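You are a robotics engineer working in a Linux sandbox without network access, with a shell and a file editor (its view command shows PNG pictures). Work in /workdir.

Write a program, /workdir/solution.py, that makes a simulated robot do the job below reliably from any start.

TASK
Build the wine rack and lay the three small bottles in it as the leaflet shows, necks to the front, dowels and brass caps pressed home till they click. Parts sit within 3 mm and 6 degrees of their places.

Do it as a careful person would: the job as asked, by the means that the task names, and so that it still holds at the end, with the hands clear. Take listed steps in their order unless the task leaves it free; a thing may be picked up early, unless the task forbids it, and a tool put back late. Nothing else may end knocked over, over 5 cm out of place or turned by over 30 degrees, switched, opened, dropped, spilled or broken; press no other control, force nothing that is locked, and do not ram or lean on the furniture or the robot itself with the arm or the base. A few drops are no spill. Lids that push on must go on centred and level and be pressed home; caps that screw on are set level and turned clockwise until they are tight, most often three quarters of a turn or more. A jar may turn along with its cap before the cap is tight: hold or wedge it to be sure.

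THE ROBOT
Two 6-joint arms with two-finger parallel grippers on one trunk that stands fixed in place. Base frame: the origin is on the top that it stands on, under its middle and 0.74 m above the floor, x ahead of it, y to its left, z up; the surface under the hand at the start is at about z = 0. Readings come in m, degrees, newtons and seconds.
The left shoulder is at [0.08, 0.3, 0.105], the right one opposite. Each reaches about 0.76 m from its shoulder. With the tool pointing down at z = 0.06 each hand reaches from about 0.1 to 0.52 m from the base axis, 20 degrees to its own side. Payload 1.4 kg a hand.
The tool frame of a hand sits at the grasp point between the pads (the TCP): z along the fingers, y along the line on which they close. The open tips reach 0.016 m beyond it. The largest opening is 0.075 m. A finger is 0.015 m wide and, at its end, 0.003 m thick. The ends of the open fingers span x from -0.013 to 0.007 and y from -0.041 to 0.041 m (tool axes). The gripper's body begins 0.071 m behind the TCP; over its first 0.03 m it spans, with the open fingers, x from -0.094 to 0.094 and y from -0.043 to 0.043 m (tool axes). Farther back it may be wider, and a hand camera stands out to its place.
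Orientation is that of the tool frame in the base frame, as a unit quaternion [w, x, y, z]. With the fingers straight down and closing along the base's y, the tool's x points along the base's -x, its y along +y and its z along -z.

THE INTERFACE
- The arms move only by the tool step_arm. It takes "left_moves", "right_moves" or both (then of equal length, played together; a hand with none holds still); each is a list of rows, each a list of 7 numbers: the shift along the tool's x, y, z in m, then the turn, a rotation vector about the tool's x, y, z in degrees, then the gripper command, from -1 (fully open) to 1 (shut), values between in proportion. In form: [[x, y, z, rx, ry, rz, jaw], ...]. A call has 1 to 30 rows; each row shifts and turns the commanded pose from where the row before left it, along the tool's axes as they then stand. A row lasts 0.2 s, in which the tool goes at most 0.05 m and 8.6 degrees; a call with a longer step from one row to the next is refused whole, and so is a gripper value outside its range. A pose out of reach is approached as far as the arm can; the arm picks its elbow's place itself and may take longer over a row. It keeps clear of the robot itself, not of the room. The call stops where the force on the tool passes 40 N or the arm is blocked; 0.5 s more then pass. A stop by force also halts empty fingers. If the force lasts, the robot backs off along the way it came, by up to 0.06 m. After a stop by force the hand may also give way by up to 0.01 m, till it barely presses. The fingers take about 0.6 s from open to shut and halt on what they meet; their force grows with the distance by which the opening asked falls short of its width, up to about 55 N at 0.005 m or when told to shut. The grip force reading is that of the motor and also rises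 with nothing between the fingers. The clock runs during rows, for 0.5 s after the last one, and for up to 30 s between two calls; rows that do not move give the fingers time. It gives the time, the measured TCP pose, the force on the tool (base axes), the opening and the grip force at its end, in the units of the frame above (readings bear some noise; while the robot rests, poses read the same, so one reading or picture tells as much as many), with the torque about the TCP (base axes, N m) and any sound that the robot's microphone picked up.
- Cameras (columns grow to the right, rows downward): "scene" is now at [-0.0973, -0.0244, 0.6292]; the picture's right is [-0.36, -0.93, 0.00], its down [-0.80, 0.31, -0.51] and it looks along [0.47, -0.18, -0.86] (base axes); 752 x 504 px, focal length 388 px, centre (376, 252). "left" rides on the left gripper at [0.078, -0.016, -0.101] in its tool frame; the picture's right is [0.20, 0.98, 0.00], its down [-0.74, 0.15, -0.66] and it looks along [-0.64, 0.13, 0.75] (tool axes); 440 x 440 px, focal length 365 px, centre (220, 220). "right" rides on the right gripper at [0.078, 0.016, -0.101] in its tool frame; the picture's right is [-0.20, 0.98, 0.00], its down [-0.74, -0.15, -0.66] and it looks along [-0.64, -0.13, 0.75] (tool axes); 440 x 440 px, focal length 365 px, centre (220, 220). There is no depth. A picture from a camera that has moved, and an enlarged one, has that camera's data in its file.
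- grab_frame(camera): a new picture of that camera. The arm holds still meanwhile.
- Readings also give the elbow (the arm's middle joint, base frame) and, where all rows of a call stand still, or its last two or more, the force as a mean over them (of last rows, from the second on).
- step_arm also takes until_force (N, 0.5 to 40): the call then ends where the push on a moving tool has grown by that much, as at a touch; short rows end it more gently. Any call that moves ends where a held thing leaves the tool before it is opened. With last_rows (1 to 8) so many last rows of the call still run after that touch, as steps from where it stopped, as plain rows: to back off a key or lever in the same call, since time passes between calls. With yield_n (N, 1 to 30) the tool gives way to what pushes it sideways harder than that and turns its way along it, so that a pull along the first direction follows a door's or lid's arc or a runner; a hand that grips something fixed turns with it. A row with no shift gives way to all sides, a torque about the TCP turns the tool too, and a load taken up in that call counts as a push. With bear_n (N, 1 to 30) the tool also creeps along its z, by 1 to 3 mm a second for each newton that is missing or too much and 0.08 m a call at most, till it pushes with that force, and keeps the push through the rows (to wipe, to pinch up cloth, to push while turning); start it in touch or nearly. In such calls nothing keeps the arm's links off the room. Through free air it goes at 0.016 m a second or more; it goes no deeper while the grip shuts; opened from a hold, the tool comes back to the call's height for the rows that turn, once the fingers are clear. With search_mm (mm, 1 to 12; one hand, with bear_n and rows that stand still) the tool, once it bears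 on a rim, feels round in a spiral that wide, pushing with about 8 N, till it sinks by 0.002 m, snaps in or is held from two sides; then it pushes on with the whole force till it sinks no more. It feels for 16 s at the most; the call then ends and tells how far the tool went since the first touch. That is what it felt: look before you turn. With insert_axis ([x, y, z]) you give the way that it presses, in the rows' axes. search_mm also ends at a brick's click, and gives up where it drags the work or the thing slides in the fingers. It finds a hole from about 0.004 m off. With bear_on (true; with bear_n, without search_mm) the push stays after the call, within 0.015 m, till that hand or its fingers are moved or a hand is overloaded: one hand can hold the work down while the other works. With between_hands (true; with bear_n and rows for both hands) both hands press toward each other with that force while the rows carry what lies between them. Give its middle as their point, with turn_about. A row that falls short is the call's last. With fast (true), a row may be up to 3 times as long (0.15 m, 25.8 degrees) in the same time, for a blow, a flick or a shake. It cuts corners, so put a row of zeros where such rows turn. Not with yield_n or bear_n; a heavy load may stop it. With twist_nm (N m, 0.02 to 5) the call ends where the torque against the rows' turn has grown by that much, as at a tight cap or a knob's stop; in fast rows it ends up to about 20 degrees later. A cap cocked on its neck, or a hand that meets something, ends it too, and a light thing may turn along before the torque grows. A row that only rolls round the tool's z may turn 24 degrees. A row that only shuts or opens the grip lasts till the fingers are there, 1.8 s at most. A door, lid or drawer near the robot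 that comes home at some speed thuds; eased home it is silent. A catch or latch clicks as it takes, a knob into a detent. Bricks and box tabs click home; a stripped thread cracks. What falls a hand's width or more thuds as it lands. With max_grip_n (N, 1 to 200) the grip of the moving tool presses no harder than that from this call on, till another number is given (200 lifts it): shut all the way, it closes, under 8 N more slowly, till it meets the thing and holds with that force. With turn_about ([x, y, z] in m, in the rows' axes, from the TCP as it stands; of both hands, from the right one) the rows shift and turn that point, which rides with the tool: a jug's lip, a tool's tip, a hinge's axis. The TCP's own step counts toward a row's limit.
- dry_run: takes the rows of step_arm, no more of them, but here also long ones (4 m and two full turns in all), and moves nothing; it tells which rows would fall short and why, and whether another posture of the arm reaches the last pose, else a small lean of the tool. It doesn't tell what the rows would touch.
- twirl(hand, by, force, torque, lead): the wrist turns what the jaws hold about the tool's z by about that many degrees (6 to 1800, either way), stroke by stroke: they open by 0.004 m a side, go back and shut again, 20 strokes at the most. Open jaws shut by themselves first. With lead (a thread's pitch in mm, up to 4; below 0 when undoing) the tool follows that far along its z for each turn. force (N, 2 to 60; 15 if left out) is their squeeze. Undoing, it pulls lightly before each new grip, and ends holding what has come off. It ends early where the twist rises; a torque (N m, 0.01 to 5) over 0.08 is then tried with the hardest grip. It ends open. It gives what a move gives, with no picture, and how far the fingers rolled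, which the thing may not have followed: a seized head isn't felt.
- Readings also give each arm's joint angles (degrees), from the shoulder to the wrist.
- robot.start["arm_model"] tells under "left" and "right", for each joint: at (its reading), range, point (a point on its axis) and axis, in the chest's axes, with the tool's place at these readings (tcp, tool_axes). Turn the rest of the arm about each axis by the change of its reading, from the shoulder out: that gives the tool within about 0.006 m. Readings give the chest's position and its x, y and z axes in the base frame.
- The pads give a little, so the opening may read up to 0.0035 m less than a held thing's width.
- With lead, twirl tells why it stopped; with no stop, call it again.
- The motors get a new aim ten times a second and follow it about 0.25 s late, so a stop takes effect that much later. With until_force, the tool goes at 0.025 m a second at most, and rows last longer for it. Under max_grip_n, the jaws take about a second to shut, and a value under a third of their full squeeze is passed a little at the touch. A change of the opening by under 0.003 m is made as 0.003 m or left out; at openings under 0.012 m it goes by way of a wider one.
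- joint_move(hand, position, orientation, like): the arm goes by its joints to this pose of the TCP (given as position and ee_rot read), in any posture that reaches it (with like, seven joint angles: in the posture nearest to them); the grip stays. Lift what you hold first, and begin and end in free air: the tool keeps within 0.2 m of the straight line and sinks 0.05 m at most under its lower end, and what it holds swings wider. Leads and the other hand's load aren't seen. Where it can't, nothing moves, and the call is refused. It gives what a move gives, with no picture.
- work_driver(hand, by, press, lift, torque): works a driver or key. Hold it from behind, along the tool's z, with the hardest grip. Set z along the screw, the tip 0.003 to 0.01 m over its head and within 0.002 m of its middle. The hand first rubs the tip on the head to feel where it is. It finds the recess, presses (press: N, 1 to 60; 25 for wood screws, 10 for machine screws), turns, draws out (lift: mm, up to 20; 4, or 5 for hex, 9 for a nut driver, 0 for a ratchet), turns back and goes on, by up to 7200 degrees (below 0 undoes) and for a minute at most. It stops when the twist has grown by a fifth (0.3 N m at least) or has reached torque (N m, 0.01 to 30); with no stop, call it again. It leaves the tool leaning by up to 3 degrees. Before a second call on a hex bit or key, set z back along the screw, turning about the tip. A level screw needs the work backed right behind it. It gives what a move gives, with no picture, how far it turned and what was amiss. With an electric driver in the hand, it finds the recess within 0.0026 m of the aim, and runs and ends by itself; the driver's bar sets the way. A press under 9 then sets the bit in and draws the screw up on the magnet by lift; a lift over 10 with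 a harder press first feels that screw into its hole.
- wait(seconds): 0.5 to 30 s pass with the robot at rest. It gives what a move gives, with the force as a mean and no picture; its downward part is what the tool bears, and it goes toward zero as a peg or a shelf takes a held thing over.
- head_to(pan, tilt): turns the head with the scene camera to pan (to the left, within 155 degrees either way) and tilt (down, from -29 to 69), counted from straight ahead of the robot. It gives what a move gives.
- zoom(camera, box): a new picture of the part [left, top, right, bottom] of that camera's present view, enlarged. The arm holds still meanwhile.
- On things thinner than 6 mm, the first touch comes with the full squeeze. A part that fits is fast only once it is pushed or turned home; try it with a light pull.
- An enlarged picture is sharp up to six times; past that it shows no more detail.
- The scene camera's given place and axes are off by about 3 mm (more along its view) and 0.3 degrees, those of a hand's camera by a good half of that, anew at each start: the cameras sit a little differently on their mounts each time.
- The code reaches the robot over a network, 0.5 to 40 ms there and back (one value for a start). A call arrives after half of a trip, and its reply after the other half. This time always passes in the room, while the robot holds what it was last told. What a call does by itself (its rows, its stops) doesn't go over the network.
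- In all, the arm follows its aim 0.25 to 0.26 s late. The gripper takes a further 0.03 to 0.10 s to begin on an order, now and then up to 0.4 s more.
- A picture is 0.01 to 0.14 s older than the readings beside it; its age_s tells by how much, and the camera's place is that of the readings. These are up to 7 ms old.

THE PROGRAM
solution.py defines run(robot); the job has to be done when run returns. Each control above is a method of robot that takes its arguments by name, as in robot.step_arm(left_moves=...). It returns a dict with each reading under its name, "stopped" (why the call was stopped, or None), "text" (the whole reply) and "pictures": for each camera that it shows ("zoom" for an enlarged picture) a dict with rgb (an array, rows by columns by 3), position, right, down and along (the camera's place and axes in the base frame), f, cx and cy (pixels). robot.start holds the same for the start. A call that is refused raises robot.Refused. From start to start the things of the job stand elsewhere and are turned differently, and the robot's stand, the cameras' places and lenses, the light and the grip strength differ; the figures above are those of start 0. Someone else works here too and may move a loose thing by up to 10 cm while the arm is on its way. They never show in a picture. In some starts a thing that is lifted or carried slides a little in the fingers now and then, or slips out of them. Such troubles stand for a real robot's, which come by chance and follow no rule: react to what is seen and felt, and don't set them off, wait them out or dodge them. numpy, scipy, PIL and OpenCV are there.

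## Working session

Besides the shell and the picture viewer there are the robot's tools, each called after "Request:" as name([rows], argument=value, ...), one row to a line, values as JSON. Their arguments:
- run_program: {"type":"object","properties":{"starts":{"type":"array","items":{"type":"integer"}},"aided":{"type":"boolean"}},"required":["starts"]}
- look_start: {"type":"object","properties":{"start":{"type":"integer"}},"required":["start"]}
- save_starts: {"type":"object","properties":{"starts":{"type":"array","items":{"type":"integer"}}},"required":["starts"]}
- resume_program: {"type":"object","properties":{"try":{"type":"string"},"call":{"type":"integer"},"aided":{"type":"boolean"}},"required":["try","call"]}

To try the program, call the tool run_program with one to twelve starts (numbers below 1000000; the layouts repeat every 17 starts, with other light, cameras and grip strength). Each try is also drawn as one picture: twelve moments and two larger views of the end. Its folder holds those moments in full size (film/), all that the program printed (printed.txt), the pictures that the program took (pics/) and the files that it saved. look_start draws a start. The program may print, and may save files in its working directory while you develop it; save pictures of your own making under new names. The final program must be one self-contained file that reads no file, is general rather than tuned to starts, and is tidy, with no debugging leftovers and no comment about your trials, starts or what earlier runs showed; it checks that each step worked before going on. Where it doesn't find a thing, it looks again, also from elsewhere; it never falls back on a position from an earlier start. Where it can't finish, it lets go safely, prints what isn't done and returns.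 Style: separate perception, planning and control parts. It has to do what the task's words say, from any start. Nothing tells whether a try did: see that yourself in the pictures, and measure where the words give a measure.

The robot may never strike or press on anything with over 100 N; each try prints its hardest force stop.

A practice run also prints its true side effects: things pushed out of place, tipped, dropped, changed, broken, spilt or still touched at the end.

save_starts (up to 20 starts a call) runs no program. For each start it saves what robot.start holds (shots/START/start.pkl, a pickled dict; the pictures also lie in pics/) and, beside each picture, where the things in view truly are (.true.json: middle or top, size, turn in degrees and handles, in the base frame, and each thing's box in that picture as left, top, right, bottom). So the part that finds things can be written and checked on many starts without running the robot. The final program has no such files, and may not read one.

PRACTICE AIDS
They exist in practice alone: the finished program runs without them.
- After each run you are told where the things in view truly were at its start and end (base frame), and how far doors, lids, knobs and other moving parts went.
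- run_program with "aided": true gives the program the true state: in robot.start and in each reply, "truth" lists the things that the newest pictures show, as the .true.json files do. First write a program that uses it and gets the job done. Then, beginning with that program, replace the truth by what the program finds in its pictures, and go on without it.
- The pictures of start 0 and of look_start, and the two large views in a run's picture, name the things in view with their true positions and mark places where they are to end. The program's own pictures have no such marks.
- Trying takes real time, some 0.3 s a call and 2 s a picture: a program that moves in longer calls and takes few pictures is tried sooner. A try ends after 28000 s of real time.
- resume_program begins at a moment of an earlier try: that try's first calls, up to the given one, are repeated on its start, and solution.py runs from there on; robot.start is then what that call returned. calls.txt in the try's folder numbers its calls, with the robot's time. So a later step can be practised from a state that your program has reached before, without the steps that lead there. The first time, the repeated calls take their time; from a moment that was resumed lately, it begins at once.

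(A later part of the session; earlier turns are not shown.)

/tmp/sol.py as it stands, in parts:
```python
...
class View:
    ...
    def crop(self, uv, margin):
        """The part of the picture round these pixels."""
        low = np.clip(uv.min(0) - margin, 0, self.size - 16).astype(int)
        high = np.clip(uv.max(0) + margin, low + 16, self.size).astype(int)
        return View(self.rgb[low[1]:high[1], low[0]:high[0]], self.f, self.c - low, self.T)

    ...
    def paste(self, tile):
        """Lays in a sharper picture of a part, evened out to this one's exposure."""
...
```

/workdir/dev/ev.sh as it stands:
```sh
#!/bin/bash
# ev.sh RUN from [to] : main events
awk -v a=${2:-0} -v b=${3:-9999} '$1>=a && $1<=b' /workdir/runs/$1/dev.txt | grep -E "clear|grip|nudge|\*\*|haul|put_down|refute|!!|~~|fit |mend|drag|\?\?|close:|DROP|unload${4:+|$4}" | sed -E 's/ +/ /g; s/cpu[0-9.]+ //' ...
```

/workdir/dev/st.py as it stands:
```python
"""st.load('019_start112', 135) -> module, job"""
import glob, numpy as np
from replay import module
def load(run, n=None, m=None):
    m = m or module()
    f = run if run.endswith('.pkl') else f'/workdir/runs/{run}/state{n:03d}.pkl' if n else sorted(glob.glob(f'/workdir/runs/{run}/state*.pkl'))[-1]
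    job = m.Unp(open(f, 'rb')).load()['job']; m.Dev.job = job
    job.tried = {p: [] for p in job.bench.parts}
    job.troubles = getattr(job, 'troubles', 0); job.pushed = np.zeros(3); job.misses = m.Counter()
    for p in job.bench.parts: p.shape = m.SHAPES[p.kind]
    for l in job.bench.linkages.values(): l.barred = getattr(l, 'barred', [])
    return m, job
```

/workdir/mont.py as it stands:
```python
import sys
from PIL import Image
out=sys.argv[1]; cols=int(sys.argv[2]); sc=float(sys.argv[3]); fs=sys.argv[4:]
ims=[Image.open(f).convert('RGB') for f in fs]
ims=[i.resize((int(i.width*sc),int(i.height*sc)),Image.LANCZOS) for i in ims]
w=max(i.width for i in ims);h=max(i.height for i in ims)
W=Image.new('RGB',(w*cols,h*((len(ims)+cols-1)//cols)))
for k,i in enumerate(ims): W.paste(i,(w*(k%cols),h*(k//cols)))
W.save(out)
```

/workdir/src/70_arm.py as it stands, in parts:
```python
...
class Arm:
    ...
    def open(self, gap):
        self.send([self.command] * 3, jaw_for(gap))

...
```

Request:
run_program(starts=[459,460,461,462,463,464,465,466,467,468,469,470], aided=true)

```text
start 459: the program ran to its end; ended at 899 s after 681 calls; force stops 0; side effects: none; picture: runs/031_start459/film.png
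truly, at the start (base frame, m): limestone plinth middle [0.203, -0.131, 0.008], turned -17.0 degrees; rack post middle [0.263, 0.218, 0.051], turned -90.0 degrees; rack post middle [0.263, 0.156, 0.051], turned -90.0 degrees; rack post middle [0.263, 0.094, 0.051], turned -90.0 degrees; rack post middle [0.371, -0.019, 0.042], turned 98.0 degrees; two bottle back rail middle [0.313, 0.125, 0.019], turned -90.0 degrees; two bottle neck rail middle [0.361, 0.125, 0.025], turned -90.0 degrees; one bottle back rail middle [0.409, 0.125, 0.019], turned -90.0 degrees; one bottle neck rail middle [0.457, 0.125, 0.025], turned -90.0 degrees; small merlot bottle middle [0.375, -0.425, 0.043], turned -90.0 degrees; small chardonnay bottle middle [0.375, -0.345, 0.043], turned -90.0 degrees; beech dowel middle [0.212, 0.218, 0.035], turned -90.0 degrees; brass post cap middle [0.206, -0.335, 0.02], turned -15.0 degrees; beech dowel middle [0.212, 0.156, 0.035], turned -90.0 degrees; beech dowel middle [0.212, 0.094, 0.035], turned -90.0 degrees; beech dowel middle [0.212, 0.032, 0.035], turned -90.0 degrees
truly, at the end (base frame, m): limestone plinth middle [0.296, -0.149, 0.008], turned 87.0 degrees; rack post middle [0.232, -0.239, 0.078], turned 180.0 degrees; rack post middle [0.353, -0.247, 0.078], turned 180.0 degrees; rack post middle [0.36, -0.057, 0.078], turned -105.0 degrees; rack post middle [0.242, -0.049, 0.078], turned 143.0 degrees; two bottle back rail middle [0.356, -0.151, 0.026], turned -92.0 degrees; two bottle neck rail middle [0.236, -0.145, 0.032], turned -93.0 degrees; one bottle back rail middle [0.357, -0.152, 0.096], turned -92.0 degrees; one bottle neck rail middle [0.237, -0.145, 0.102], turned -93.0 degrees; small merlot bottle middle [0.297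, -0.148, 0.12], turned -93.0 degrees; small rose bottle middle [0.298, -0.111, 0.05], turned -93.0 degrees; small chardonnay bottle middle [0.294, -0.185, 0.05], turned -93.0 degrees; brass post cap middle [0.36, -0.057, 0.117], turned 60.0 degrees; brass post cap middle [0.242, -0.049, 0.117], turned 16.0 degrees; brass post cap middle [0.353, -0.247, 0.117], turned -30.0 degrees; brass post cap middle [0.232, -0.239, 0.117], turned 16.0 degrees
Trouble: stopped in row 5 (left hand): the held thing left the tool; the commanded pose is now the measured one.
done 19 troubles 1 t 898.9 cpu 112 MB 363

start 460: the program ran to its end; ended at 953 s after 695 calls; force stops 0; side effects: none; picture: runs/031_start460/film.png
truly, at the start (base frame, m): limestone plinth middle [0.355, -0.158, 0.008], turned -170.0 degrees; rack post middle [0.263, 0.218, 0.051], turned -90.0 degrees; rack post middle [0.248, 0.165, 0.051], turned 100.0 degrees; rack post middle [0.252, 0.113, 0.051], turned 44.0 degrees; rack post middle [0.188, -0.043, 0.042], turned 64.0 degrees; two bottle back rail middle [0.313, 0.125, 0.019], turned -90.0 degrees; two bottle neck rail middle [0.366, 0.114, 0.025], turned -91.0 degrees; one bottle back rail middle [0.409, 0.125, 0.019], turned -90.0 degrees; one bottle neck rail middle [0.474, 0.233, 0.025], turned 97.0 degrees; small merlot bottle middle [0.375, -0.425, 0.043], turned -90.0 degrees; small chardonnay bottle middle [0.375, -0.345, 0.043], turned -90.0 degrees; beech dowel middle [0.212, 0.218, 0.035], turned -90.0 degrees; brass post cap middle [0.223, -0.332, 0.02], turned -90.0 degrees; beech dowel middle [0.212, 0.156, 0.035], turned -90.0 degrees; beech dowel middle [0.212, 0.094, 0.035], turned -90.0 degrees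; beech dowel middle [0.194, 0.011, 0.015], turned 22.0 degrees
truly, at the end (base frame, m): limestone plinth middle [0.295, -0.15, 0.008], turned -90.0 degrees; rack post middle [0.233, -0.245, 0.078], turned 179.0 degrees; rack post middle [0.354, -0.246, 0.078], turned 10.0 degrees; rack post middle [0.235, -0.055, 0.078], turned 29.0 degrees; rack post middle [0.354, -0.055, 0.078], turned 48.0 degrees; two bottle back rail middle [0.354, -0.151, 0.026], turned -90.0 degrees; two bottle neck rail middle [0.235, -0.15, 0.032], turned -90.0 degrees; one bottle back rail middle [0.354, -0.151, 0.096], turned -90.0 degrees; one bottle neck rail middle [0.234, -0.15, 0.102], turned 90.0 degrees; small merlot bottle middle [0.295, -0.15, 0.12], turned -90.0 degrees; small rose bottle middle [0.295, -0.113, 0.05], turned -90.0 degrees; small chardonnay bottle middle [0.295, -0.187, 0.05], turned -90.0 degrees; brass post cap middle [0.354, -0.055, 0.117], turned 1.0 degrees; brass post cap middle [0.235, -0.055, 0.117], turned 29.0 degrees; brass post cap middle [0.354, -0.246, 0.117], turned -30.0 degrees; brass post cap middle [0.233, -0.245, 0.117], turned 45.0 degrees
done 19 troubles 0 t 952.8 cpu 128 MB 269

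start 461: the program ran to its end; ended at 865 s after 649 calls; force stops 0; side effects: none; picture: runs/031_start461/film.png
truly, at the start (base frame, m): limestone plinth middle [0.31, -0.161, 0.008], turned 158.0 degrees; rack post middle [0.263, 0.218, 0.051], turned -90.0 degrees; rack post middle [0.263, 0.156, 0.051], turned -90.0 degrees; rack post middle [0.263, 0.094, 0.051], turned -90.0 degrees; rack post middle [0.265, -0.047, 0.025], turned -10.0 degrees; two bottle back rail middle [0.313, 0.125, 0.019], turned -90.0 degrees; two bottle neck rail middle [0.361, 0.125, 0.025], turned -90.0 degrees; one bottle back rail middle [0.409, 0.125, 0.019], turned -90.0 degrees; one bottle neck rail middle [0.457, 0.125, 0.025], turned -90.0 degrees; small merlot bottle middle [0.375, -0.425, 0.043], turned -90.0 degrees; small chardonnay bottle middle [0.375, -0.345, 0.043], turned -90.0 degrees; beech dowel middle [0.212, 0.218, 0.035], turned -90.0 degrees; brass post cap middle [0.223, -0.332, 0.02], turned -90.0 degrees; beech dowel middle [0.212, 0.156, 0.035], turned -90.0 degrees; beech dowel middle [0.212, 0.094, 0.035], turned -90.0 degrees; beech dowel middle [0.193, -0.035, 0.006], turned 67.0 degrees
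truly, at the end (base frame, m): limestone plinth middle [0.294, -0.15, 0.008], turned -90.0 degrees; rack post middle [0.234, -0.245, 0.078], turned 180.0 degrees; rack post middle [0.355, -0.245, 0.078], turned -179.0 degrees; rack post middle [0.353, -0.055, 0.078], turned -105.0 degrees; rack post middle [0.234, -0.055, 0.078], turned -172.0 degrees; two bottle back rail middle [0.354, -0.15, 0.026], turned -90.0 degrees; two bottle neck rail middle [0.234, -0.15, 0.032], turned -90.0 degrees; one bottle back rail middle [0.354, -0.15, 0.096], turned -90.0 degrees; one bottle neck rail middle [0.234, -0.15, 0.102], turned -90.0 degrees; small merlot bottle middle [0.293, -0.15, 0.12], turned -90.0 degrees; small rose bottle middle [0.293, -0.113, 0.05], turned -90.0 degrees; small chardonnay bottle middle [0.295, -0.187, 0.05], turned -90.0 degrees; brass post cap middle [0.353, -0.055, 0.117], turned -15.0 degrees; brass post cap middle [0.234, -0.055, 0.117], turned 15.0 degrees; brass post cap middle [0.355, -0.245, 0.117], turned -137.0 degrees; brass post cap middle [0.234, -0.245, 0.117], turned 18.0 degrees
done 19 troubles 0 t 865.2 cpu 108 MB 247

start 462: the program ran to its end; ended at 860 s after 649 calls; force stops 0; side effects: none; picture: runs/031_start462/film.png
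truly, at the start (base frame, m): limestone plinth middle [0.311, -0.185, 0.008], turned -177.0 degrees; rack post middle [0.263, 0.218, 0.051], turned -90.0 degrees; rack post middle [0.262, 0.175, 0.051], turned -124.0 degrees; rack post middle [0.263, 0.094, 0.051], turned -90.0 degrees; rack post middle [0.399, -0.053, 0.042], turned -104.0 degrees; two bottle back rail middle [0.318, 0.218, 0.019], turned 93.0 degrees; two bottle neck rail middle [0.361, 0.125, 0.025], turned -90.0 degrees; one bottle back rail middle [0.409, 0.125, 0.019], turned -90.0 degrees; one bottle neck rail middle [0.463, 0.139, 0.025], turned -96.0 degrees; small merlot bottle middle [0.368, -0.432, 0.043], turned -93.0 degrees; small chardonnay bottle middle [0.373, -0.352, 0.043], turned -93.0 degrees; beech dowel middle [0.212, 0.218, 0.035], turned -90.0 degrees; brass post cap middle [0.222, -0.33, 0.02], turned -93.0 degrees; beech dowel middle [0.212, 0.156, 0.035], turned -90.0 degrees; beech dowel middle [0.212, 0.094, 0.035], turned -90.0 degrees; beech dowel middle [0.212, 0.032, 0.035], turned -90.0 degrees
truly, at the end (base frame, m): limestone plinth middle [0.292, -0.153, 0.008], turned -92.0 degrees; rack post middle [0.228, -0.244, 0.078], turned 177.0 degrees; rack post middle [0.349, -0.251, 0.078], turned 176.0 degrees; rack post middle [0.355, -0.06, 0.078], turned -105.0 degrees; rack post middle [0.237, -0.055, 0.078], turned -44.0 degrees; two bottle back rail middle [0.352, -0.156, 0.026], turned 88.0 degrees; two bottle neck rail middle [0.232, -0.15, 0.032], turned -92.0 degrees; one bottle back rail middle [0.352, -0.155, 0.096], turned -92.0 degrees; one bottle neck rail middle [0.232, -0.149, 0.102], turned -92.0 degrees; small merlot bottle middle [0.293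, -0.152, 0.12], turned -93.0 degrees; small rose bottle middle [0.293, -0.116, 0.05], turned -93.0 degrees; small chardonnay bottle middle [0.291, -0.19, 0.05], turned -93.0 degrees; brass post cap middle [0.355, -0.06, 0.117], turned -3.0 degrees; brass post cap middle [0.237, -0.055, 0.117], turned 17.0 degrees; brass post cap middle [0.349, -0.251, 0.117], turned -34.0 degrees; brass post cap middle [0.228, -0.244, 0.117], turned -79.0 degrees
done 19 troubles 0 t 860.5 cpu 102 MB 226

start 463: the program ran to its end; ended at 763 s after 567 calls; force stops 0; side effects: none; picture: runs/031_start463/film.png
truly, at the start (base frame, m): limestone plinth middle [0.296, -0.207, 0.008], turned -86.0 degrees; rack post middle [0.257, 0.147, 0.051], turned -87.0 degrees; rack post middle [0.255, 0.089, 0.051], turned 19.0 degrees; rack post middle [0.176, 0.173, 0.042], turned 20.0 degrees; rack post middle [0.241, -0.09, 0.026], turned 70.0 degrees; two bottle back rail middle [0.313, 0.075, 0.019], turned -90.0 degrees; two bottle neck rail middle [0.361, 0.075, 0.025], turned -90.0 degrees; one bottle back rail middle [0.409, 0.075, 0.019], turned -90.0 degrees; one bottle neck rail middle [0.457, 0.075, 0.025], turned -90.0 degrees; small merlot bottle middle [0.375, -0.471, 0.043], turned -89.0 degrees; small rose bottle middle [0.376, -0.551, 0.043], turned -89.0 degrees; small chardonnay bottle middle [0.373, -0.391, 0.043], turned -89.0 degrees; beech dowel middle [0.212, 0.168, 0.035], turned -90.0 degrees; beech dowel middle [0.212, 0.106, 0.035], turned -90.0 degrees; beech dowel middle [0.212, 0.044, 0.035], turned -90.0 degrees; brass post cap middle [0.223, -0.505, 0.02], turned -89.0 degrees
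truly, at the end (base frame, m): limestone plinth middle [0.297, -0.207, 0.008], turned -86.0 degrees; rack post middle [0.229, -0.116, 0.078], turned -133.0 degrees; rack post middle [0.364, -0.298, 0.078], turned -72.0 degrees; rack post middle [0.244, -0.306, 0.078], turned -85.0 degrees; rack post middle [0.349, -0.109, 0.078], turned -77.0 degrees; two bottle back rail middle [0.356, -0.203, 0.026], turned -86.0 degrees; two bottle neck rail middle [0.236, -0.212, 0.032], turned -86.0 degrees; one bottle back rail middle [0.357, -0.203, 0.096], turned -86.0 degrees; one bottle neck rail middle [0.236, -0.212, 0.102], turned -85.0 degrees; small merlot bottle middle [0.296, -0.207, 0.12], turned -86.0 degrees; small rose bottle middle [0.293, -0.171, 0.05], turned -86.0 degrees; small chardonnay bottle middle [0.298, -0.244, 0.05], turned -86.0 degrees; brass post cap middle [0.349, -0.109, 0.117], turned 164.0 degrees; brass post cap middle [0.364, -0.298, 0.117], turned -43.0 degrees; brass post cap middle [0.229, -0.116, 0.117], turned 2.0 degrees; brass post cap middle [0.244, -0.306, 0.117], turned -74.0 degrees
done 19 troubles 0 t 762.8 cpu 99 MB 262

start 464: the program ran to its end; ended at 1147 s after 776 calls; force stops 0; side effects: none; picture: runs/031_start464/film.png
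truly, at the start (base frame, m): limestone plinth middle [0.246, -0.099, 0.008], turned -89.0 degrees; rack post middle [0.125, 0.199, 0.042], turned 65.0 degrees; rack post middle [0.187, 0.275, 0.051], turned 9.0 degrees; rack post middle [0.213, 0.144, 0.051], turned -90.0 degrees; rack post middle [0.39, -0.002, 0.042], turned -124.0 degrees; two bottle back rail middle [0.263, 0.175, 0.019], turned -90.0 degrees; two bottle neck rail middle [0.311, 0.175, 0.025], turned -90.0 degrees; one bottle back rail middle [0.359, 0.175, 0.019], turned -90.0 degrees; one bottle neck rail middle [0.446, 0.259, 0.022], turned 77.0 degrees; small merlot bottle middle [0.32, -0.375, 0.043], turned -91.0 degrees; small rose bottle middle [0.319, -0.455, 0.043], turned -91.0 degrees; small chardonnay bottle middle [0.321, -0.295, 0.043], turned -91.0 degrees; beech dowel middle [0.13, 0.234, 0.006], turned 179.0 degrees; brass post cap middle [0.169, -0.28, 0.02], turned -91.0 degrees; beech dowel middle [0.162, 0.206, 0.035], turned -90.0 degrees; beech dowel middle [0.162, 0.144, 0.035], turned -90.0 degrees
truly, at the end (base frame, m): limestone plinth middle [0.246, -0.099, 0.008], turned -89.0 degrees; rack post middle [0.307, -0.193, 0.078], turned 20.0 degrees; rack post middle [0.188, -0.195, 0.078], turned -82.0 degrees; rack post middle [0.184, -0.005, 0.078], turned -120.0 degrees; rack post middle [0.303, -0.003, 0.078], turned -124.0 degrees; two bottle back rail middle [0.305, -0.098, 0.026], turned -89.0 degrees; two bottle neck rail middle [0.186, -0.1, 0.032], turned -89.0 degrees; one bottle back rail middle [0.305, -0.098, 0.096], turned -89.0 degrees; one bottle neck rail middle [0.186, -0.1, 0.102], turned -88.0 degrees; small merlot bottle middle [0.246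, -0.099, 0.12], turned -89.0 degrees; small rose bottle middle [0.246, -0.062, 0.05], turned -89.0 degrees; small chardonnay bottle middle [0.246, -0.136, 0.05], turned -89.0 degrees; brass post cap middle [0.303, -0.003, 0.117], turned -16.0 degrees; brass post cap middle [0.184, -0.005, 0.117], turned 104.0 degrees; brass post cap middle [0.307, -0.193, 0.117], turned 29.0 degrees; brass post cap middle [0.188, -0.195, 0.117], turned 74.0 degrees
Trouble: the fingers did not get down to the dowel.
done 19 troubles 1 t 1146.8 cpu 208 MB 307

start 465: the program ran to its end; ended at 880 s after 674 calls; force stops 0; side effects: none; picture: runs/031_start465/film.png
truly, at the start (base frame, m): limestone plinth middle [0.199, -0.111, 0.008], turned 10.0 degrees; rack post middle [0.263, 0.218, 0.051], turned -90.0 degrees; rack post middle [0.257, 0.163, 0.051], turned -67.0 degrees; rack post middle [0.263, 0.094, 0.051], turned -90.0 degrees; rack post middle [0.263, 0.032, 0.051], turned -90.0 degrees; two bottle back rail middle [0.313, 0.125, 0.019], turned -90.0 degrees; two bottle neck rail middle [0.361, 0.125, 0.025], turned -90.0 degrees; one bottle back rail middle [0.409, 0.125, 0.019], turned -90.0 degrees; one bottle neck rail middle [0.457, 0.125, 0.025], turned -90.0 degrees; small merlot bottle middle [0.375, -0.425, 0.043], turned -90.0 degrees; small rose bottle middle [0.375, -0.505, 0.043], turned -90.0 degrees; small chardonnay bottle middle [0.375, -0.345, 0.043], turned -90.0 degrees; beech dowel middle [0.212, 0.218, 0.035], turned -90.0 degrees; brass post cap middle [0.223, -0.332, 0.02], turned -90.0 degrees; beech dowel middle [0.212, 0.156, 0.035], turned -90.0 degrees; beech dowel middle [0.212, 0.094, 0.035], turned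 -90.0 degrees
truly, at the end (base frame, m): limestone plinth middle [0.295, -0.15, 0.008], turned 90.0 degrees; rack post middle [0.234, -0.245, 0.078], turned 180.0 degrees; rack post middle [0.356, -0.247, 0.078], turned -171.0 degrees; rack post middle [0.236, -0.056, 0.078], turned -90.0 degrees; rack post middle [0.354, -0.056, 0.078], turned -105.0 degrees; two bottle back rail middle [0.355, -0.151, 0.026], turned -90.0 degrees; two bottle neck rail middle [0.234, -0.15, 0.032], turned -90.0 degrees; one bottle back rail middle [0.354, -0.151, 0.096], turned -90.0 degrees; one bottle neck rail middle [0.235, -0.15, 0.102], turned -90.0 degrees; small merlot bottle middle [0.294, -0.151, 0.12], turned -90.0 degrees; small rose bottle middle [0.294, -0.113, 0.05], turned -90.0 degrees; small chardonnay bottle middle [0.295, -0.187, 0.05], turned -90.0 degrees; brass post cap middle [0.354, -0.056, 0.117], turned 2.0 degrees; brass post cap middle [0.236, -0.056, 0.117], turned 32.0 degrees; brass post cap middle [0.356, -0.247, 0.117], turned 41.0 degrees; brass post cap middle [0.234, -0.245, 0.117], turned 45.0 degrees
done 19 troubles 0 t 879.9 cpu 105 MB 309

start 466: the program ran to its end; ended at 839 s after 629 calls; force stops 0; side effects: none; picture: runs/031_start466/film.png
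truly, at the start (base frame, m): limestone plinth middle [0.307, -0.161, 0.008], turned -91.0 degrees; rack post middle [0.263, 0.218, 0.051], turned -90.0 degrees; rack post middle [0.263, 0.156, 0.051], turned -90.0 degrees; rack post middle [0.175, 0.163, 0.042], turned 69.0 degrees; rack post middle [0.257, -0.04, 0.027], turned -179.0 degrees; two bottle back rail middle [0.313, 0.125, 0.019], turned -90.0 degrees; two bottle neck rail middle [0.361, 0.125, 0.025], turned -90.0 degrees; one bottle back rail middle [0.409, 0.125, 0.019], turned -90.0 degrees; one bottle neck rail middle [0.465, 0.188, 0.025], turned 87.0 degrees; small merlot bottle middle [0.375, -0.425, 0.043], turned -90.0 degrees; small chardonnay bottle middle [0.375, -0.345, 0.043], turned -90.0 degrees; beech dowel middle [0.212, 0.218, 0.035], turned -90.0 degrees; brass post cap middle [0.223, -0.332, 0.02], turned -90.0 degrees; beech dowel middle [0.212, 0.156, 0.035], turned -90.0 degrees; beech dowel middle [0.158, 0.099, 0.006], turned 2.0 degrees; beech dowel middle [0.212, 0.032, 0.035], turned -90.0 degrees
truly, at the end (base frame, m): limestone plinth middle [0.307, -0.16, 0.008], turned -91.0 degrees; rack post middle [0.246, -0.254, 0.078], turned -165.0 degrees; rack post middle [0.364, -0.257, 0.078], turned -179.0 degrees; rack post middle [0.249, -0.064, 0.078], turned 39.0 degrees; rack post middle [0.37, -0.067, 0.078], turned 35.0 degrees; two bottle back rail middle [0.367, -0.163, 0.026], turned -92.0 degrees; two bottle neck rail middle [0.247, -0.159, 0.032], turned -91.0 degrees; one bottle back rail middle [0.367, -0.162, 0.096], turned -92.0 degrees; one bottle neck rail middle [0.247, -0.159, 0.102], turned 89.0 degrees; small merlot bottle middle [0.305,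 -0.16, 0.12], turned -92.0 degrees; small rose bottle middle [0.307, -0.124, 0.05], turned -92.0 degrees; small chardonnay bottle middle [0.308, -0.198, 0.05], turned -92.0 degrees; brass post cap middle [0.37, -0.067, 0.117], turned -15.0 degrees; brass post cap middle [0.364, -0.257, 0.117], turned -29.0 degrees; brass post cap middle [0.249, -0.064, 0.117], turned 0.0 degrees; brass post cap middle [0.246, -0.254, 0.117], turned -134.0 degrees
done 19 troubles 0 t 838.6 cpu 112 MB 288

start 467: the program ran to its end; ended at 896 s after 648 calls; force stops 0; side effects: none; picture: runs/031_start467/film.png
truly, at the start (base frame, m): limestone plinth middle [0.228, -0.125, 0.008], turned -174.0 degrees; rack post middle [0.264, 0.217, 0.051], turned -92.0 degrees; rack post middle [0.262, 0.155, 0.051], turned -92.0 degrees; rack post middle [0.248, 0.084, 0.051], turned -89.0 degrees; rack post middle [0.25, 0.004, 0.051], turned 80.0 degrees; two bottle back rail middle [0.31, 0.122, 0.019], turned -92.0 degrees; two bottle neck rail middle [0.358, 0.12, 0.025], turned -92.0 degrees; one bottle back rail middle [0.406, 0.118, 0.019], turned -92.0 degrees; one bottle neck rail middle [0.454, 0.116, 0.025], turned -92.0 degrees; small merlot bottle middle [0.367, -0.413, 0.043], turned -86.0 degrees; small chardonnay bottle middle [0.362, -0.334, 0.043], turned -86.0 degrees; beech dowel middle [0.213, 0.219, 0.035], turned -92.0 degrees; brass post cap middle [0.21, -0.33, 0.02], turned -86.0 degrees; beech dowel middle [0.211, 0.157, 0.035], turned -92.0 degrees; beech dowel middle [0.208, 0.095, 0.035], turned -92.0 degrees; beech dowel middle [0.235, 0.04, 0.015], turned -46.0 degrees
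truly, at the end (base frame, m): limestone plinth middle [0.29, -0.149, 0.008], turned -90.0 degrees; rack post middle [0.23, -0.243, 0.078], turned 177.0 degrees; rack post middle [0.352, -0.243, 0.078], turned -152.0 degrees; rack post middle [0.348, -0.053, 0.078], turned -105.0 degrees; rack post middle [0.23, -0.053, 0.078], turned 110.0 degrees; two bottle back rail middle [0.35, -0.148, 0.026], turned -89.0 degrees; two bottle neck rail middle [0.23, -0.149, 0.032], turned -90.0 degrees; one bottle back rail middle [0.35, -0.148, 0.096], turned -89.0 degrees; one bottle neck rail middle [0.23, -0.148, 0.102], turned -90.0 degrees; small merlot bottle middle [0.289, -0.148, 0.12], turned -90.0 degrees; small rose bottle middle [0.291, -0.111, 0.05], turned -90.0 degrees; small chardonnay bottle middle [0.29, -0.186, 0.05], turned -90.0 degrees; brass post cap middle [0.348, -0.053, 0.117], turned 3.0 degrees; brass post cap middle [0.23, -0.053, 0.117], turned 33.0 degrees; brass post cap middle [0.352, -0.243, 0.117], turned 50.0 degrees; brass post cap middle [0.23, -0.243, 0.117], turned -41.0 degrees
Trouble: the dowel is not where it was.
done 19 troubles 1 t 895.6 cpu 113 MB 305

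start 468: the program ran to its end; ended at 893 s after 691 calls; force stops 0; side effects: none; picture: runs/031_start468/film.png
truly, at the start (base frame, m): limestone plinth middle [0.261, -0.209, 0.008], turned 13.0 degrees; rack post middle [0.258, 0.169, 0.051], turned -88.0 degrees; rack post middle [0.26, 0.107, 0.051], turned -88.0 degrees; rack post middle [0.253, 0.052, 0.051], turned 87.0 degrees; rack post middle [0.248, -0.004, 0.051], turned 106.0 degrees; two bottle back rail middle [0.311, 0.078, 0.019], turned -88.0 degrees; two bottle neck rail middle [0.359, 0.079, 0.025], turned -88.0 degrees; one bottle back rail middle [0.407, 0.08, 0.019], turned -88.0 degrees; one bottle neck rail middle [0.467, 0.142, 0.025], turned -98.0 degrees; small merlot bottle middle [0.369, -0.476, 0.043], turned -90.0 degrees; small rose bottle middle [0.369, -0.556, 0.043], turned -90.0 degrees; small chardonnay bottle middle [0.37, -0.396, 0.043], turned -90.0 degrees; beech dowel middle [0.207, 0.168, 0.035], turned -88.0 degrees; beech dowel middle [0.209, 0.106, 0.035], turned -88.0 degrees; beech dowel middle [0.211, 0.044, 0.035], turned -88.0 degrees; brass post cap middle [0.218, -0.507, 0.02], turned -90.0 degrees
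truly, at the end (base frame, m): limestone plinth middle [0.294, -0.198, 0.008], turned 90.0 degrees; rack post middle [0.235, -0.293, 0.078], turned -179.0 degrees; rack post middle [0.234, -0.102, 0.078], turned -103.0 degrees; rack post middle [0.354, -0.292, 0.078], turned 27.0 degrees; rack post middle [0.354, -0.103, 0.078], turned 74.0 degrees; two bottle back rail middle [0.354, -0.198, 0.026], turned -90.0 degrees; two bottle neck rail middle [0.234, -0.198, 0.032], turned -90.0 degrees; one bottle back rail middle [0.354, -0.197, 0.096], turned -90.0 degrees; one bottle neck rail middle [0.234, -0.198, 0.102], turned -90.0 degrees; small merlot bottle middle [0.293, -0.198, 0.12], turned -90.0 degrees; small rose bottle middle [0.295, -0.161, 0.05], turned -90.0 degrees; small chardonnay bottle middle [0.293, -0.235, 0.05], turned -90.0 degrees; brass post cap middle [0.354, -0.103, 0.117], turned 29.0 degrees; brass post cap middle [0.354, -0.292, 0.117], turned -44.0 degrees; brass post cap middle [0.234, -0.102, 0.117], turned 15.0 degrees; brass post cap middle [0.235, -0.293, 0.117], turned -30.0 degrees
done 19 troubles 0 t 893.1 cpu 102 MB 240

start 469: the program ran to its end; ended at 842 s after 601 calls; force stops 0; side effects: none; picture: runs/031_start469/film.png
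truly, at the start (base frame, m): limestone plinth middle [0.253, -0.139, 0.008], turned 97.0 degrees; rack post middle [0.263, 0.218, 0.051], turned -90.0 degrees; rack post middle [0.165, 0.103, 0.042], turned 75.0 degrees; rack post middle [0.263, 0.094, 0.051], turned -90.0 degrees; rack post middle [0.406, -0.05, 0.042], turned 145.0 degrees; two bottle back rail middle [0.313, 0.125, 0.019], turned -90.0 degrees; two bottle neck rail middle [0.361, 0.125, 0.025], turned -90.0 degrees; one bottle back rail middle [0.409, 0.125, 0.019], turned -90.0 degrees; one bottle neck rail middle [0.457, 0.125, 0.025], turned -90.0 degrees; small merlot bottle middle [0.362, -0.422, 0.043], turned -88.0 degrees; small chardonnay bottle middle [0.36, -0.342, 0.043], turned -88.0 degrees; beech dowel middle [0.212, 0.218, 0.035], turned -90.0 degrees; brass post cap middle [0.207, -0.333, 0.02], turned -88.0 degrees; beech dowel middle [0.212, 0.156, 0.035], turned -90.0 degrees; beech dowel middle [0.212, 0.094, 0.035], turned -90.0 degrees; beech dowel middle [0.192, 0.021, 0.015], turned -178.0 degrees
truly, at the end (base frame, m): limestone plinth middle [0.284, -0.146, 0.008], turned 85.0 degrees; rack post middle [0.217, -0.236, 0.078], turned 179.0 degrees; rack post middle [0.336, -0.246, 0.078], turned -30.0 degrees; rack post middle [0.233, -0.046, 0.078], turned -91.0 degrees; rack post middle [0.352, -0.057, 0.078], turned 160.0 degrees; two bottle back rail middle [0.344, -0.151, 0.026], turned -95.0 degrees; two bottle neck rail middle [0.224, -0.141, 0.032], turned -95.0 degrees; one bottle back rail middle [0.343, -0.151, 0.096], turned -95.0 degrees; one bottle neck rail middle [0.225, -0.141, 0.102], turned -95.0 degrees; small merlot bottle middle [0.284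, -0.146, 0.12], turned -95.0 degrees; small rose bottle middle [0.286, -0.109, 0.05], turned -95.0 degrees; small chardonnay bottle middle [0.282, -0.183, 0.05], turned -95.0 degrees; brass post cap middle [0.352, -0.057, 0.117], turned 1.0 degrees; brass post cap middle [0.233, -0.046, 0.117], turned 160.0 degrees; brass post cap middle [0.336, -0.246, 0.117], turned -28.0 degrees; brass post cap middle [0.217, -0.236, 0.117], turned 89.0 degrees
done 19 troubles 0 t 842.3 cpu 107 MB 252

start 470: the program ran to its end; ended at 808 s after 606 calls; force stops 0; side effects: none; picture: runs/031_start470/film.png
truly, at the start (base frame, m): limestone plinth middle [0.292, -0.16, 0.008], turned -168.0 degrees; rack post middle [0.176, 0.172, 0.042], turned 124.0 degrees; rack post middle [0.254, 0.136, 0.051], turned 95.0 degrees; rack post middle [0.269, 0.084, 0.051], turned 115.0 degrees; rack post middle [0.241, -0.057, 0.017], turned 0.0 degrees; two bottle back rail middle [0.313, 0.125, 0.019], turned -90.0 degrees; two bottle neck rail middle [0.361, 0.125, 0.025], turned -90.0 degrees; one bottle back rail middle [0.41, 0.07, 0.019], turned -90.0 degrees; one bottle neck rail middle [0.457, 0.125, 0.025], turned -90.0 degrees; small merlot bottle middle [0.375, -0.425, 0.043], turned -90.0 degrees; small chardonnay bottle middle [0.375, -0.345, 0.043], turned -90.0 degrees; beech dowel middle [0.212, 0.218, 0.035], turned -90.0 degrees; brass post cap middle [0.223, -0.332, 0.02], turned -90.0 degrees; beech dowel middle [0.212, 0.156, 0.035], turned -90.0 degrees; beech dowel middle [0.212, 0.094, 0.035], turned -90.0 degrees; beech dowel middle [0.212, 0.032, 0.035], turned -90.0 degrees
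truly, at the end (base frame, m): limestone plinth middle [0.295, -0.15, 0.008], turned -91.0 degrees; rack post middle [0.234, -0.244, 0.078], turned 48.0 degrees; rack post middle [0.355, -0.246, 0.078], turned 36.0 degrees; rack post middle [0.236, -0.054, 0.078], turned 114.0 degrees; rack post middle [0.355, -0.055, 0.078], turned 44.0 degrees; two bottle back rail middle [0.355, -0.151, 0.026], turned -90.0 degrees; two bottle neck rail middle [0.235, -0.149, 0.032], turned -91.0 degrees; one bottle back rail middle [0.355, -0.15, 0.096], turned -90.0 degrees; one bottle neck rail middle [0.235, -0.149, 0.102], turned -91.0 degrees; small merlot bottle middle [0.296, -0.15, 0.12], turned -91.0 degrees; small rose bottle middle [0.296, -0.113, 0.05], turned -91.0 degrees; small chardonnay bottle middle [0.295, -0.187, 0.05], turned -91.0 degrees; brass post cap middle [0.355, -0.055, 0.117], turned -15.0 degrees; brass post cap middle [0.236, -0.054, 0.117], turned -52.0 degrees; brass post cap middle [0.355, -0.246, 0.117], turned -45.0 degrees; brass post cap middle [0.234, -0.244, 0.117], turned 150.0 degrees
done 19 troubles 0 t 807.9 cpu 101 MB 257
```

View /workdir/runs/031_start459/film.png

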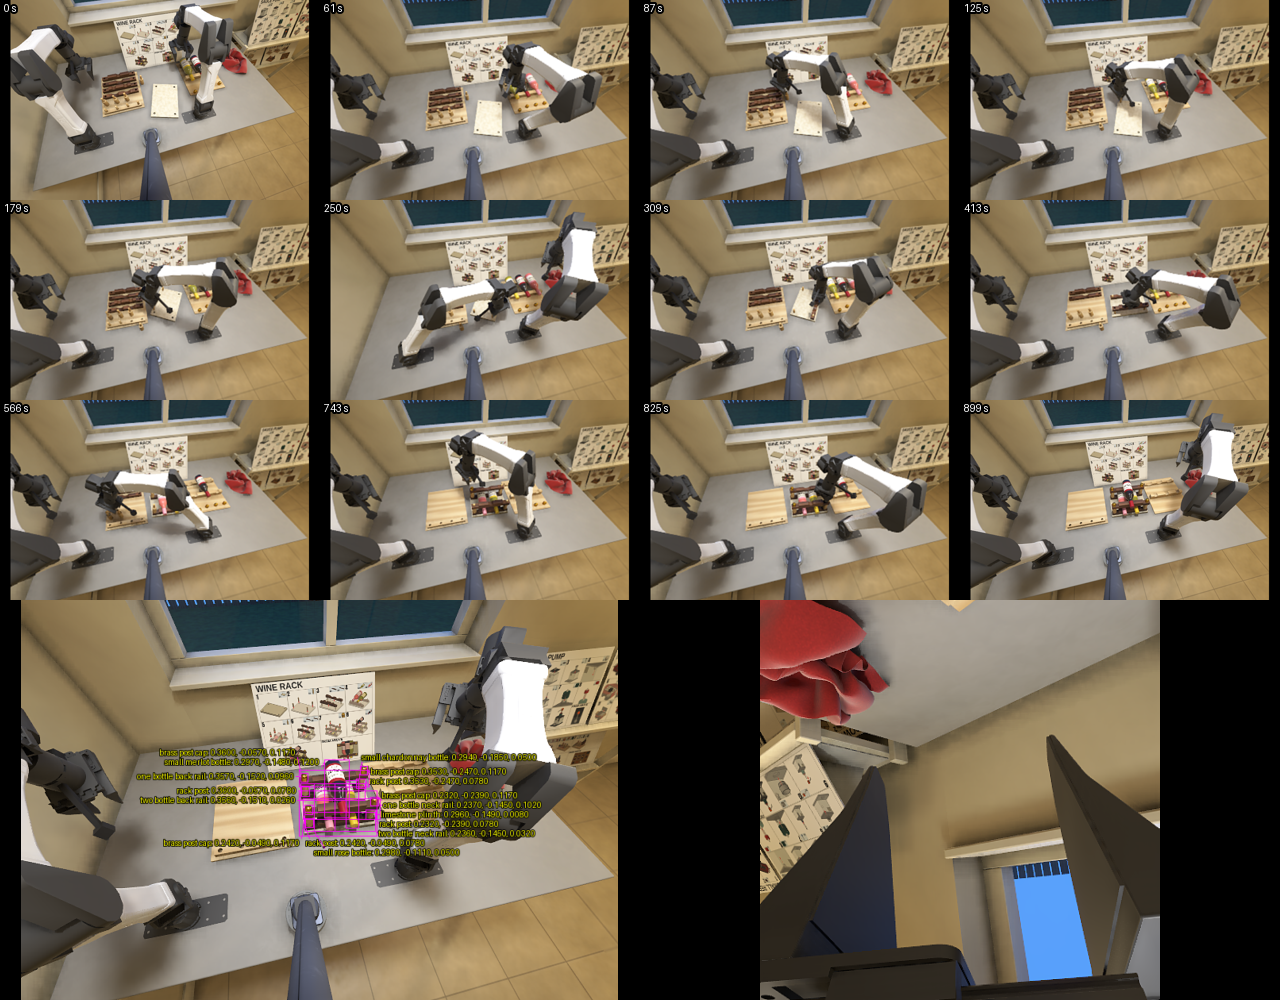

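```bash
cd /workdir; for s in 459 464 467; do echo == $s; grep -B6 -A3 '\*\*' runs/031_start$s/dev.txt | cut -c1-200; done; grep -c '?? flaw' runs/031_*/dev.txt | tr '\n' ' '; ls runs/031_start459/film
```

```text
== 459
245 338s     look right f364 n6 cpu0.2 dowel0 0.73 d[-1.2  0.3 -0. ]
245 338s   == advance 5 cpu 67 plinth [ 2.3 -5.8  0. ] post1 [ 4.9 -5.4 -1. ] post2 [ 4.4 -5.5 -0.9] post3 [ 4.1 -5.7 -0.9] post0 [ 3.5 -4.6 -1. ] low_back [ 2.3 -6.3  0.9] low_neck [ 4.3 -6.4 -0.1] t
245 338s    grip low_neck[365 119  25] hold(left lean 20 x 0 z 19 slack 9 cost 0.7 head -90 roll 0)
251 350s      look left f364 n11 cpu0.2 
254 355s      close: F [-0.5  2.   4.6] gap 23.7 tool [364.8 118.2  27.7]
255 357s    !! stopped stopped in row 5 (left hand): the held thing left the tool; the commanded pose is now the measured one
255 357s    **  stopped in row 5 (left hand): the held thing left the tool; the commanded pose is now the measured one
255 357s  free_hands
258 360s   == advance 5 cpu 68 plinth [ 2.4 -5.8  0. ] post1 [ 5.  -5.4 -1. ] post2 [ 4.4 -5.5 -0.9] post3 [ 3.9 -5.6 -0.9] post0 [ 3.5 -4.7 -1. ] low_back [ 2.2 -6.3  0.8] top_back [ 4.3 -6.8  0. ] t
258 360s   survey
== 464
226 368s      look left f364 n6 cpu0.1 post1 0.80 d[-0.5 -0.9  0. ]
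226 368s   == advance 3 cpu 109 post3 [ 2.6  3.  -0.9] post2 [ 3.1  3.2 -1. ]
226 368s   nudge dowel2[133 163   6] hold(left lean 100 x -14 z 56 slack 0 cost 2.5 head 14 roll 4) 
231 391s     look left f364 n5 cpu0.1 parts_board 0.63|low_back 0.81|dowel2 0.86|fin 0.07|fin 0.04
233 392s     look left f364 n5 cpu0.1 parts_board 0.63|low_back 0.83|dowel2 0.87|fin 0.07|fin 0.07
234 393s     aim: off 0.6 F [ 0.7 -5.1  1. ] gap 0.0 tool [135.1 194.9  31.8]
241 400s    **  the fingers did not get down to the dowel
241 400s  free_hands
243 402s   == advance 3 cpu 125 post3 [ 2.6  3.  -0.9] post2 [ 3.1  3.3 -1. ]
243 402s   survey
== 467
161 240s   == advance 3 cpu 59 merlot [-3.  -4.2 -0.1] rose [-3.5 -4.1 -0.3] chardonnay [-2.7 -3.1 -0.1]
161 240s   inspect dowel3[234  37  15]
164 243s     look left f364 n13 cpu0.3 dowel3 0.60 d[1.9 0.4 0.6]
169 253s     look right f364 n10 cpu0.2 parts_board 0.13|low_back 0.14|low_neck 0.18|top_back 0.17|top_neck 0.02|post2 0.11|post3 0.03|dowel3 0.06
169 253s     ~~ refit dowel3 loose 0.03 [0. 0. 0.] [0. 0. 0.]
169 253s     refute dowel3[236  38  16]
169 253s     **  the dowel is not where it was
169 253s  free_hands
171 257s   == advance 3 cpu 60 merlot [-3.  -4.2 -0.1] rose [-3.5 -4.1 -0.3] chardonnay [-2.7 -3.1 -0.1]
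171 257s   survey
runs/031_start459/dev.txt:1 runs/031_start460/dev.txt:2 runs/031_start461/dev.txt:1 runs/031_start462/dev.txt:0 runs/031_start463/dev.txt:0 runs/031_start464/dev.txt:0 runs/031_start465/dev.txt:2 runs/031_start466/dev.txt:0 runs/031_start467/dev.txt:0 runs/031_start468/dev.txt:2 runs/031_start469/dev.txt:0 runs/031_start470/dev.txt:0 00_0s.png
01_61s.png
02_87s.png
03_125s.png
04_179s.png
05_250s.png
06_309s.png
07_413s.png
08_566s.png
09_743s.png
10_825s.png
11_899s.png
```

```bash
cd /workdir; python - <<'E'
from PIL import Image
ims=[]
for s in (459,460,465,461):
    im=Image.open(f'runs/031_start{s}/film.png').convert('RGB'); print(im.size)
    import numpy as np
    a=np.array(im).astype(int)[600:, :640]
    m=(a[...,0]>200)&(a[...,1]<80)&(a[...,2]>200)
    ys,xs=np.nonzero(m); cx,cy=int(np.median(xs)),int(np.median(ys))+600
    ims.append(im.crop((cx-60,cy-55,cx+60,cy+50)).resize((720,630),Image.LANCZOS))
W=Image.new('RGB',(1440,1260))
for i,im in enumerate(ims): W.paste(im,((i%2)*720,(i//2)*630))
W.save('pics/marks.png')
E
```

```text
(1280, 1000)
(1280, 1000)
(1280, 1000)
(1280, 1000)
```

View /workdir/pics/marks.png

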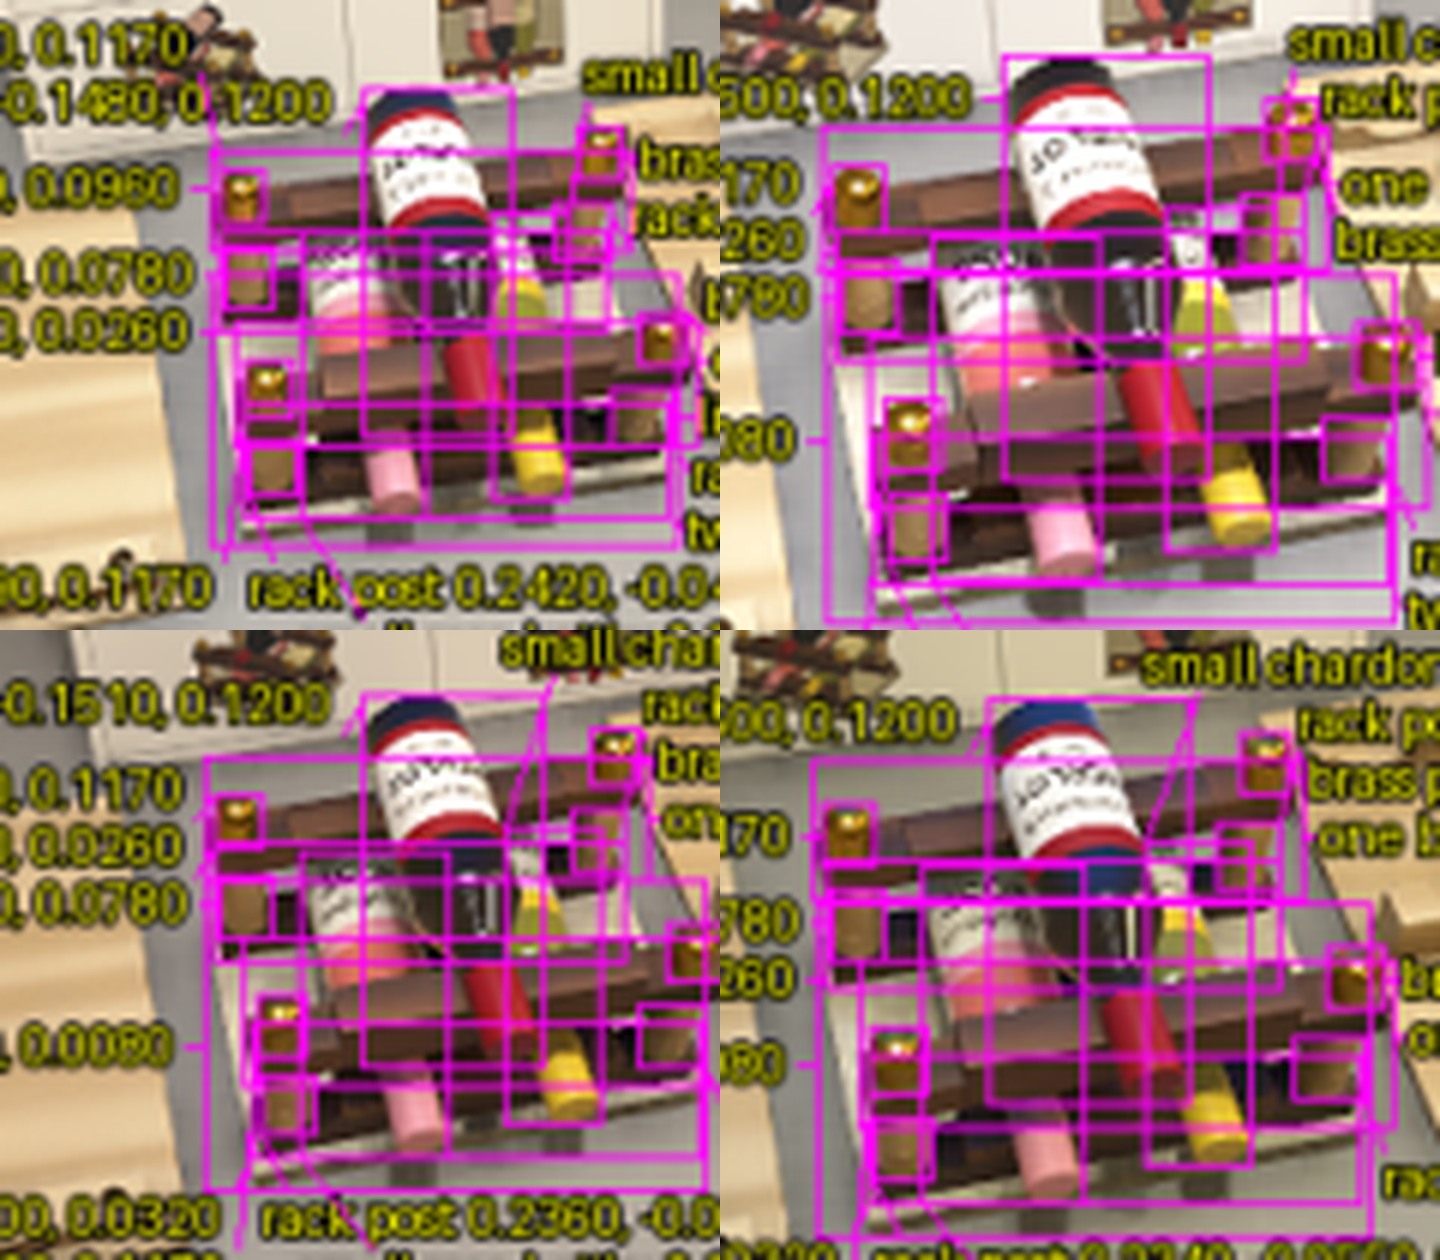

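```bash
cd /workdir; grep -h -A0 '?? flaw' runs/031_*/dev.txt | cut -c1-200; dev/ev.sh 031_start464 150 340; cd dev; python d1.py 031_start464 243 234 235 236 237 238 239 240 241 | grep -v '^  '; python d1.py 031_start464 243 241
```

```text
641 862s   ?? flaw is not square merlot at [  0.6  93.1 119.9] ax [-0.6  0. ] err [ 0.4 -6.2 -0.1]
--
262 406s   ?? flaw is not fully down low_back at [ 0.5 59.4 17.9] ax [-0.7 -0.6] yaw -0.0 err [ 1.3 -0.5  1.9]
--
283 428s   ?? flaw is not fully down low_back at [-0.1 59.3 17.6] ax [-1.  -0.6] yaw -0.4 err [ 1.5 -0.1  1.7]
--
249 361s   ?? flaw is not fully down low_back at [ 0.8 59.7 17.2] ax [ 0.8 -0.7] yaw 0.6 err [ 2.2 -1.5  1.2]
--
241 340s   ?? flaw is not fully down low_back at [ 0.9 59.8 18.1] ax [-0.3 -0.2] yaw 0.7 err [2.2 0.7 2.1]
--
260 360s   ?? flaw is not fully down low_back at [ 0.2 60.6 17.5] ax [-0.7 -0.5] yaw 0.1 err [2.9 2.4 1.6]
--
222 312s   ?? flaw is not fully down low_back at [-0.3 60.5 16.7] ax [ 1.3 -0.7] yaw -0.2 err [ 2.2 -2.6  0.7]
--
238 328s   ?? flaw is not fully down low_back at [-0.7 59.9 17.1] ax [-1.1  0.2] yaw -0.3 err [ 1.9 -1.6  1.2]
177 286s nudge dowel2[132 195 7] hold(left lean 100 x -13 z 57 slack 0 cost 3.9 head 59 roll 17) 
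207 342s clear post1[215 146 50] 
207 342s grip post1[215 146 50] hold(left lean 0 x 0 z 45 slack 9 cost 0.4 head -44 roll 0)
215 356s close: F [0.5 2.4 4.2] gap 22.5 tool [214.6 145.7 53.7]
217 357s put_down left 
226 368s nudge dowel2[133 163 6] hold(left lean 100 x -14 z 56 slack 0 cost 2.5 head 14 roll 4) 
241 400s ** the fingers did not get down to the dowel
260 421s nudge dowel2[133 163 6] hold(left lean 94 x -15 z 56 slack 0 cost 3.7 head -162 roll -13) 
295 493s grip dowel2[129 68 6] hold(right lean -90 x 10 z 24 slack 9 cost 0.5 head 0 roll 1)
303 515s close: F [ 0.7 -0.1 5.2] gap 46.8 tool [120.3 63.4 16.3]
305 516s put_down right 
314 530s grip dowel2[239 -64 22] hold(left lean 58 x -11 z 38 slack 9 cost 1.4 head -179 roll 0)
324 554s close: F [-2.3 -0.6 5.2] gap 10.7 tool [225.2 -64.6 33.4]
326 556s put_down left 
335 569s grip dowel2[211 -71 40] hold(right lean 14 x 0 z 37 slack 9 cost 0.8 head 60 roll 0)
234 left tool [135.1 194.9  32.1] cmd [131.9 200.2  29.9] q [ 63.2 -30.4 146.2  61.2 108.7  81.5] lag [-0.6 -0.3  0.7  0.5 -0.7 -0.8] F [ 0.7 -5.1  1. ] [-0.03, -0.1, 0.01]
235 left tool [135.7 195.8  26.8] cmd [134.2 197.1  22.4] q [ 62.7 -29.8 147.1  59.9 108.6  81.3] lag [-0.4  0.5  0.8 -0.9 -0.5 -0.8] F [-2.7 -0.7  3.2] [0.08, -0.03, 0.1]
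236 left tool [133.8 195.2  24.5] cmd [131.6 196.   15.7] q [ 63.4 -29.7 147.6  59.4 108.5  81.4] lag [ 0.3  0.8  1.7 -2.2 -0.4 -0.8] F [ 2.5  0.7 11.7] [0.11, 0.1, 0.04]
237 left tool [133.8 195.2  24.4] cmd [131.6 196.   15.7] q [ 63.4 -29.7 147.7  59.3 108.5  81.4] lag [ 0.3  0.8  1.7 -2.2 -0.4 -0.8] F [ 1.9  2.1 11.8] [0.09, 0.08, 0.08]
238 left tool [134.7 196.4  23.9] cmd [137.8 199.3  11.7] q [ 63.  -29.7 147.8  59.2 108.6  80.9] lag [-0.5  1.   2.5 -3.3  1.  -0.3] F [-5.2 -2.  15.7] [0.24, -0.09, 0.1]
239 left tool [135.7 196.6  25.7] cmd [141.2 193.8  31.4] q [ 62.8 -29.9 147.4  59.8 108.9  81.8] lag [-0.4 -0.5 -1.1  0.4  1.   0.6] F [-0.1 -0.6 -5. ] [-0.07, 0.06, -0.07]
240 left tool [135.3 196.5  24.8] cmd [138.9 198.9  15.6] q [ 63.  -29.8 147.6  59.6 108.9  82. ] lag [-0.6  0.9  1.8 -2.4  1.   0.4] F [-5.  -1.3 11.5] [0.22, -0.19, -0.03]
241 left tool [135.3 196.5  24.7] cmd [138.9 198.9  15.6] q [ 63.  -29.7 147.6  59.7 108.9  82.1] lag [-0.6  0.8  1.8 -2.5  1.   0.2] F [-6.  -1.6 11. ] [0.25, -0.17, 0.01]
241 left tool [135.3 196.5  24.7] cmd [138.9 198.9  15.6] q [ 63.  -29.7 147.6  59.7 108.9  82.1] lag [-0.6  0.8  1.8 -2.5  1.   0.2] F [-6.  -1.6 11. ] [0.25, -0.17, 0.01]
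     fingers over 1.2 lowest [134.6 194.5   7.8]     palm over 56.7 lowest [126.1 147.1  71.6]     lens over 80.3 lowest [ 35.4 140.5  80.3]     all over 56.7 lowest [126.1 147.1  71.6]
```

```bash
cd /workdir; python mont.py pics/m.png 3 1 runs/031_start464/v231.jpg runs/031_start464/v233.jpg runs/031_start467/v169.jpg
```

```text
(no output)
```

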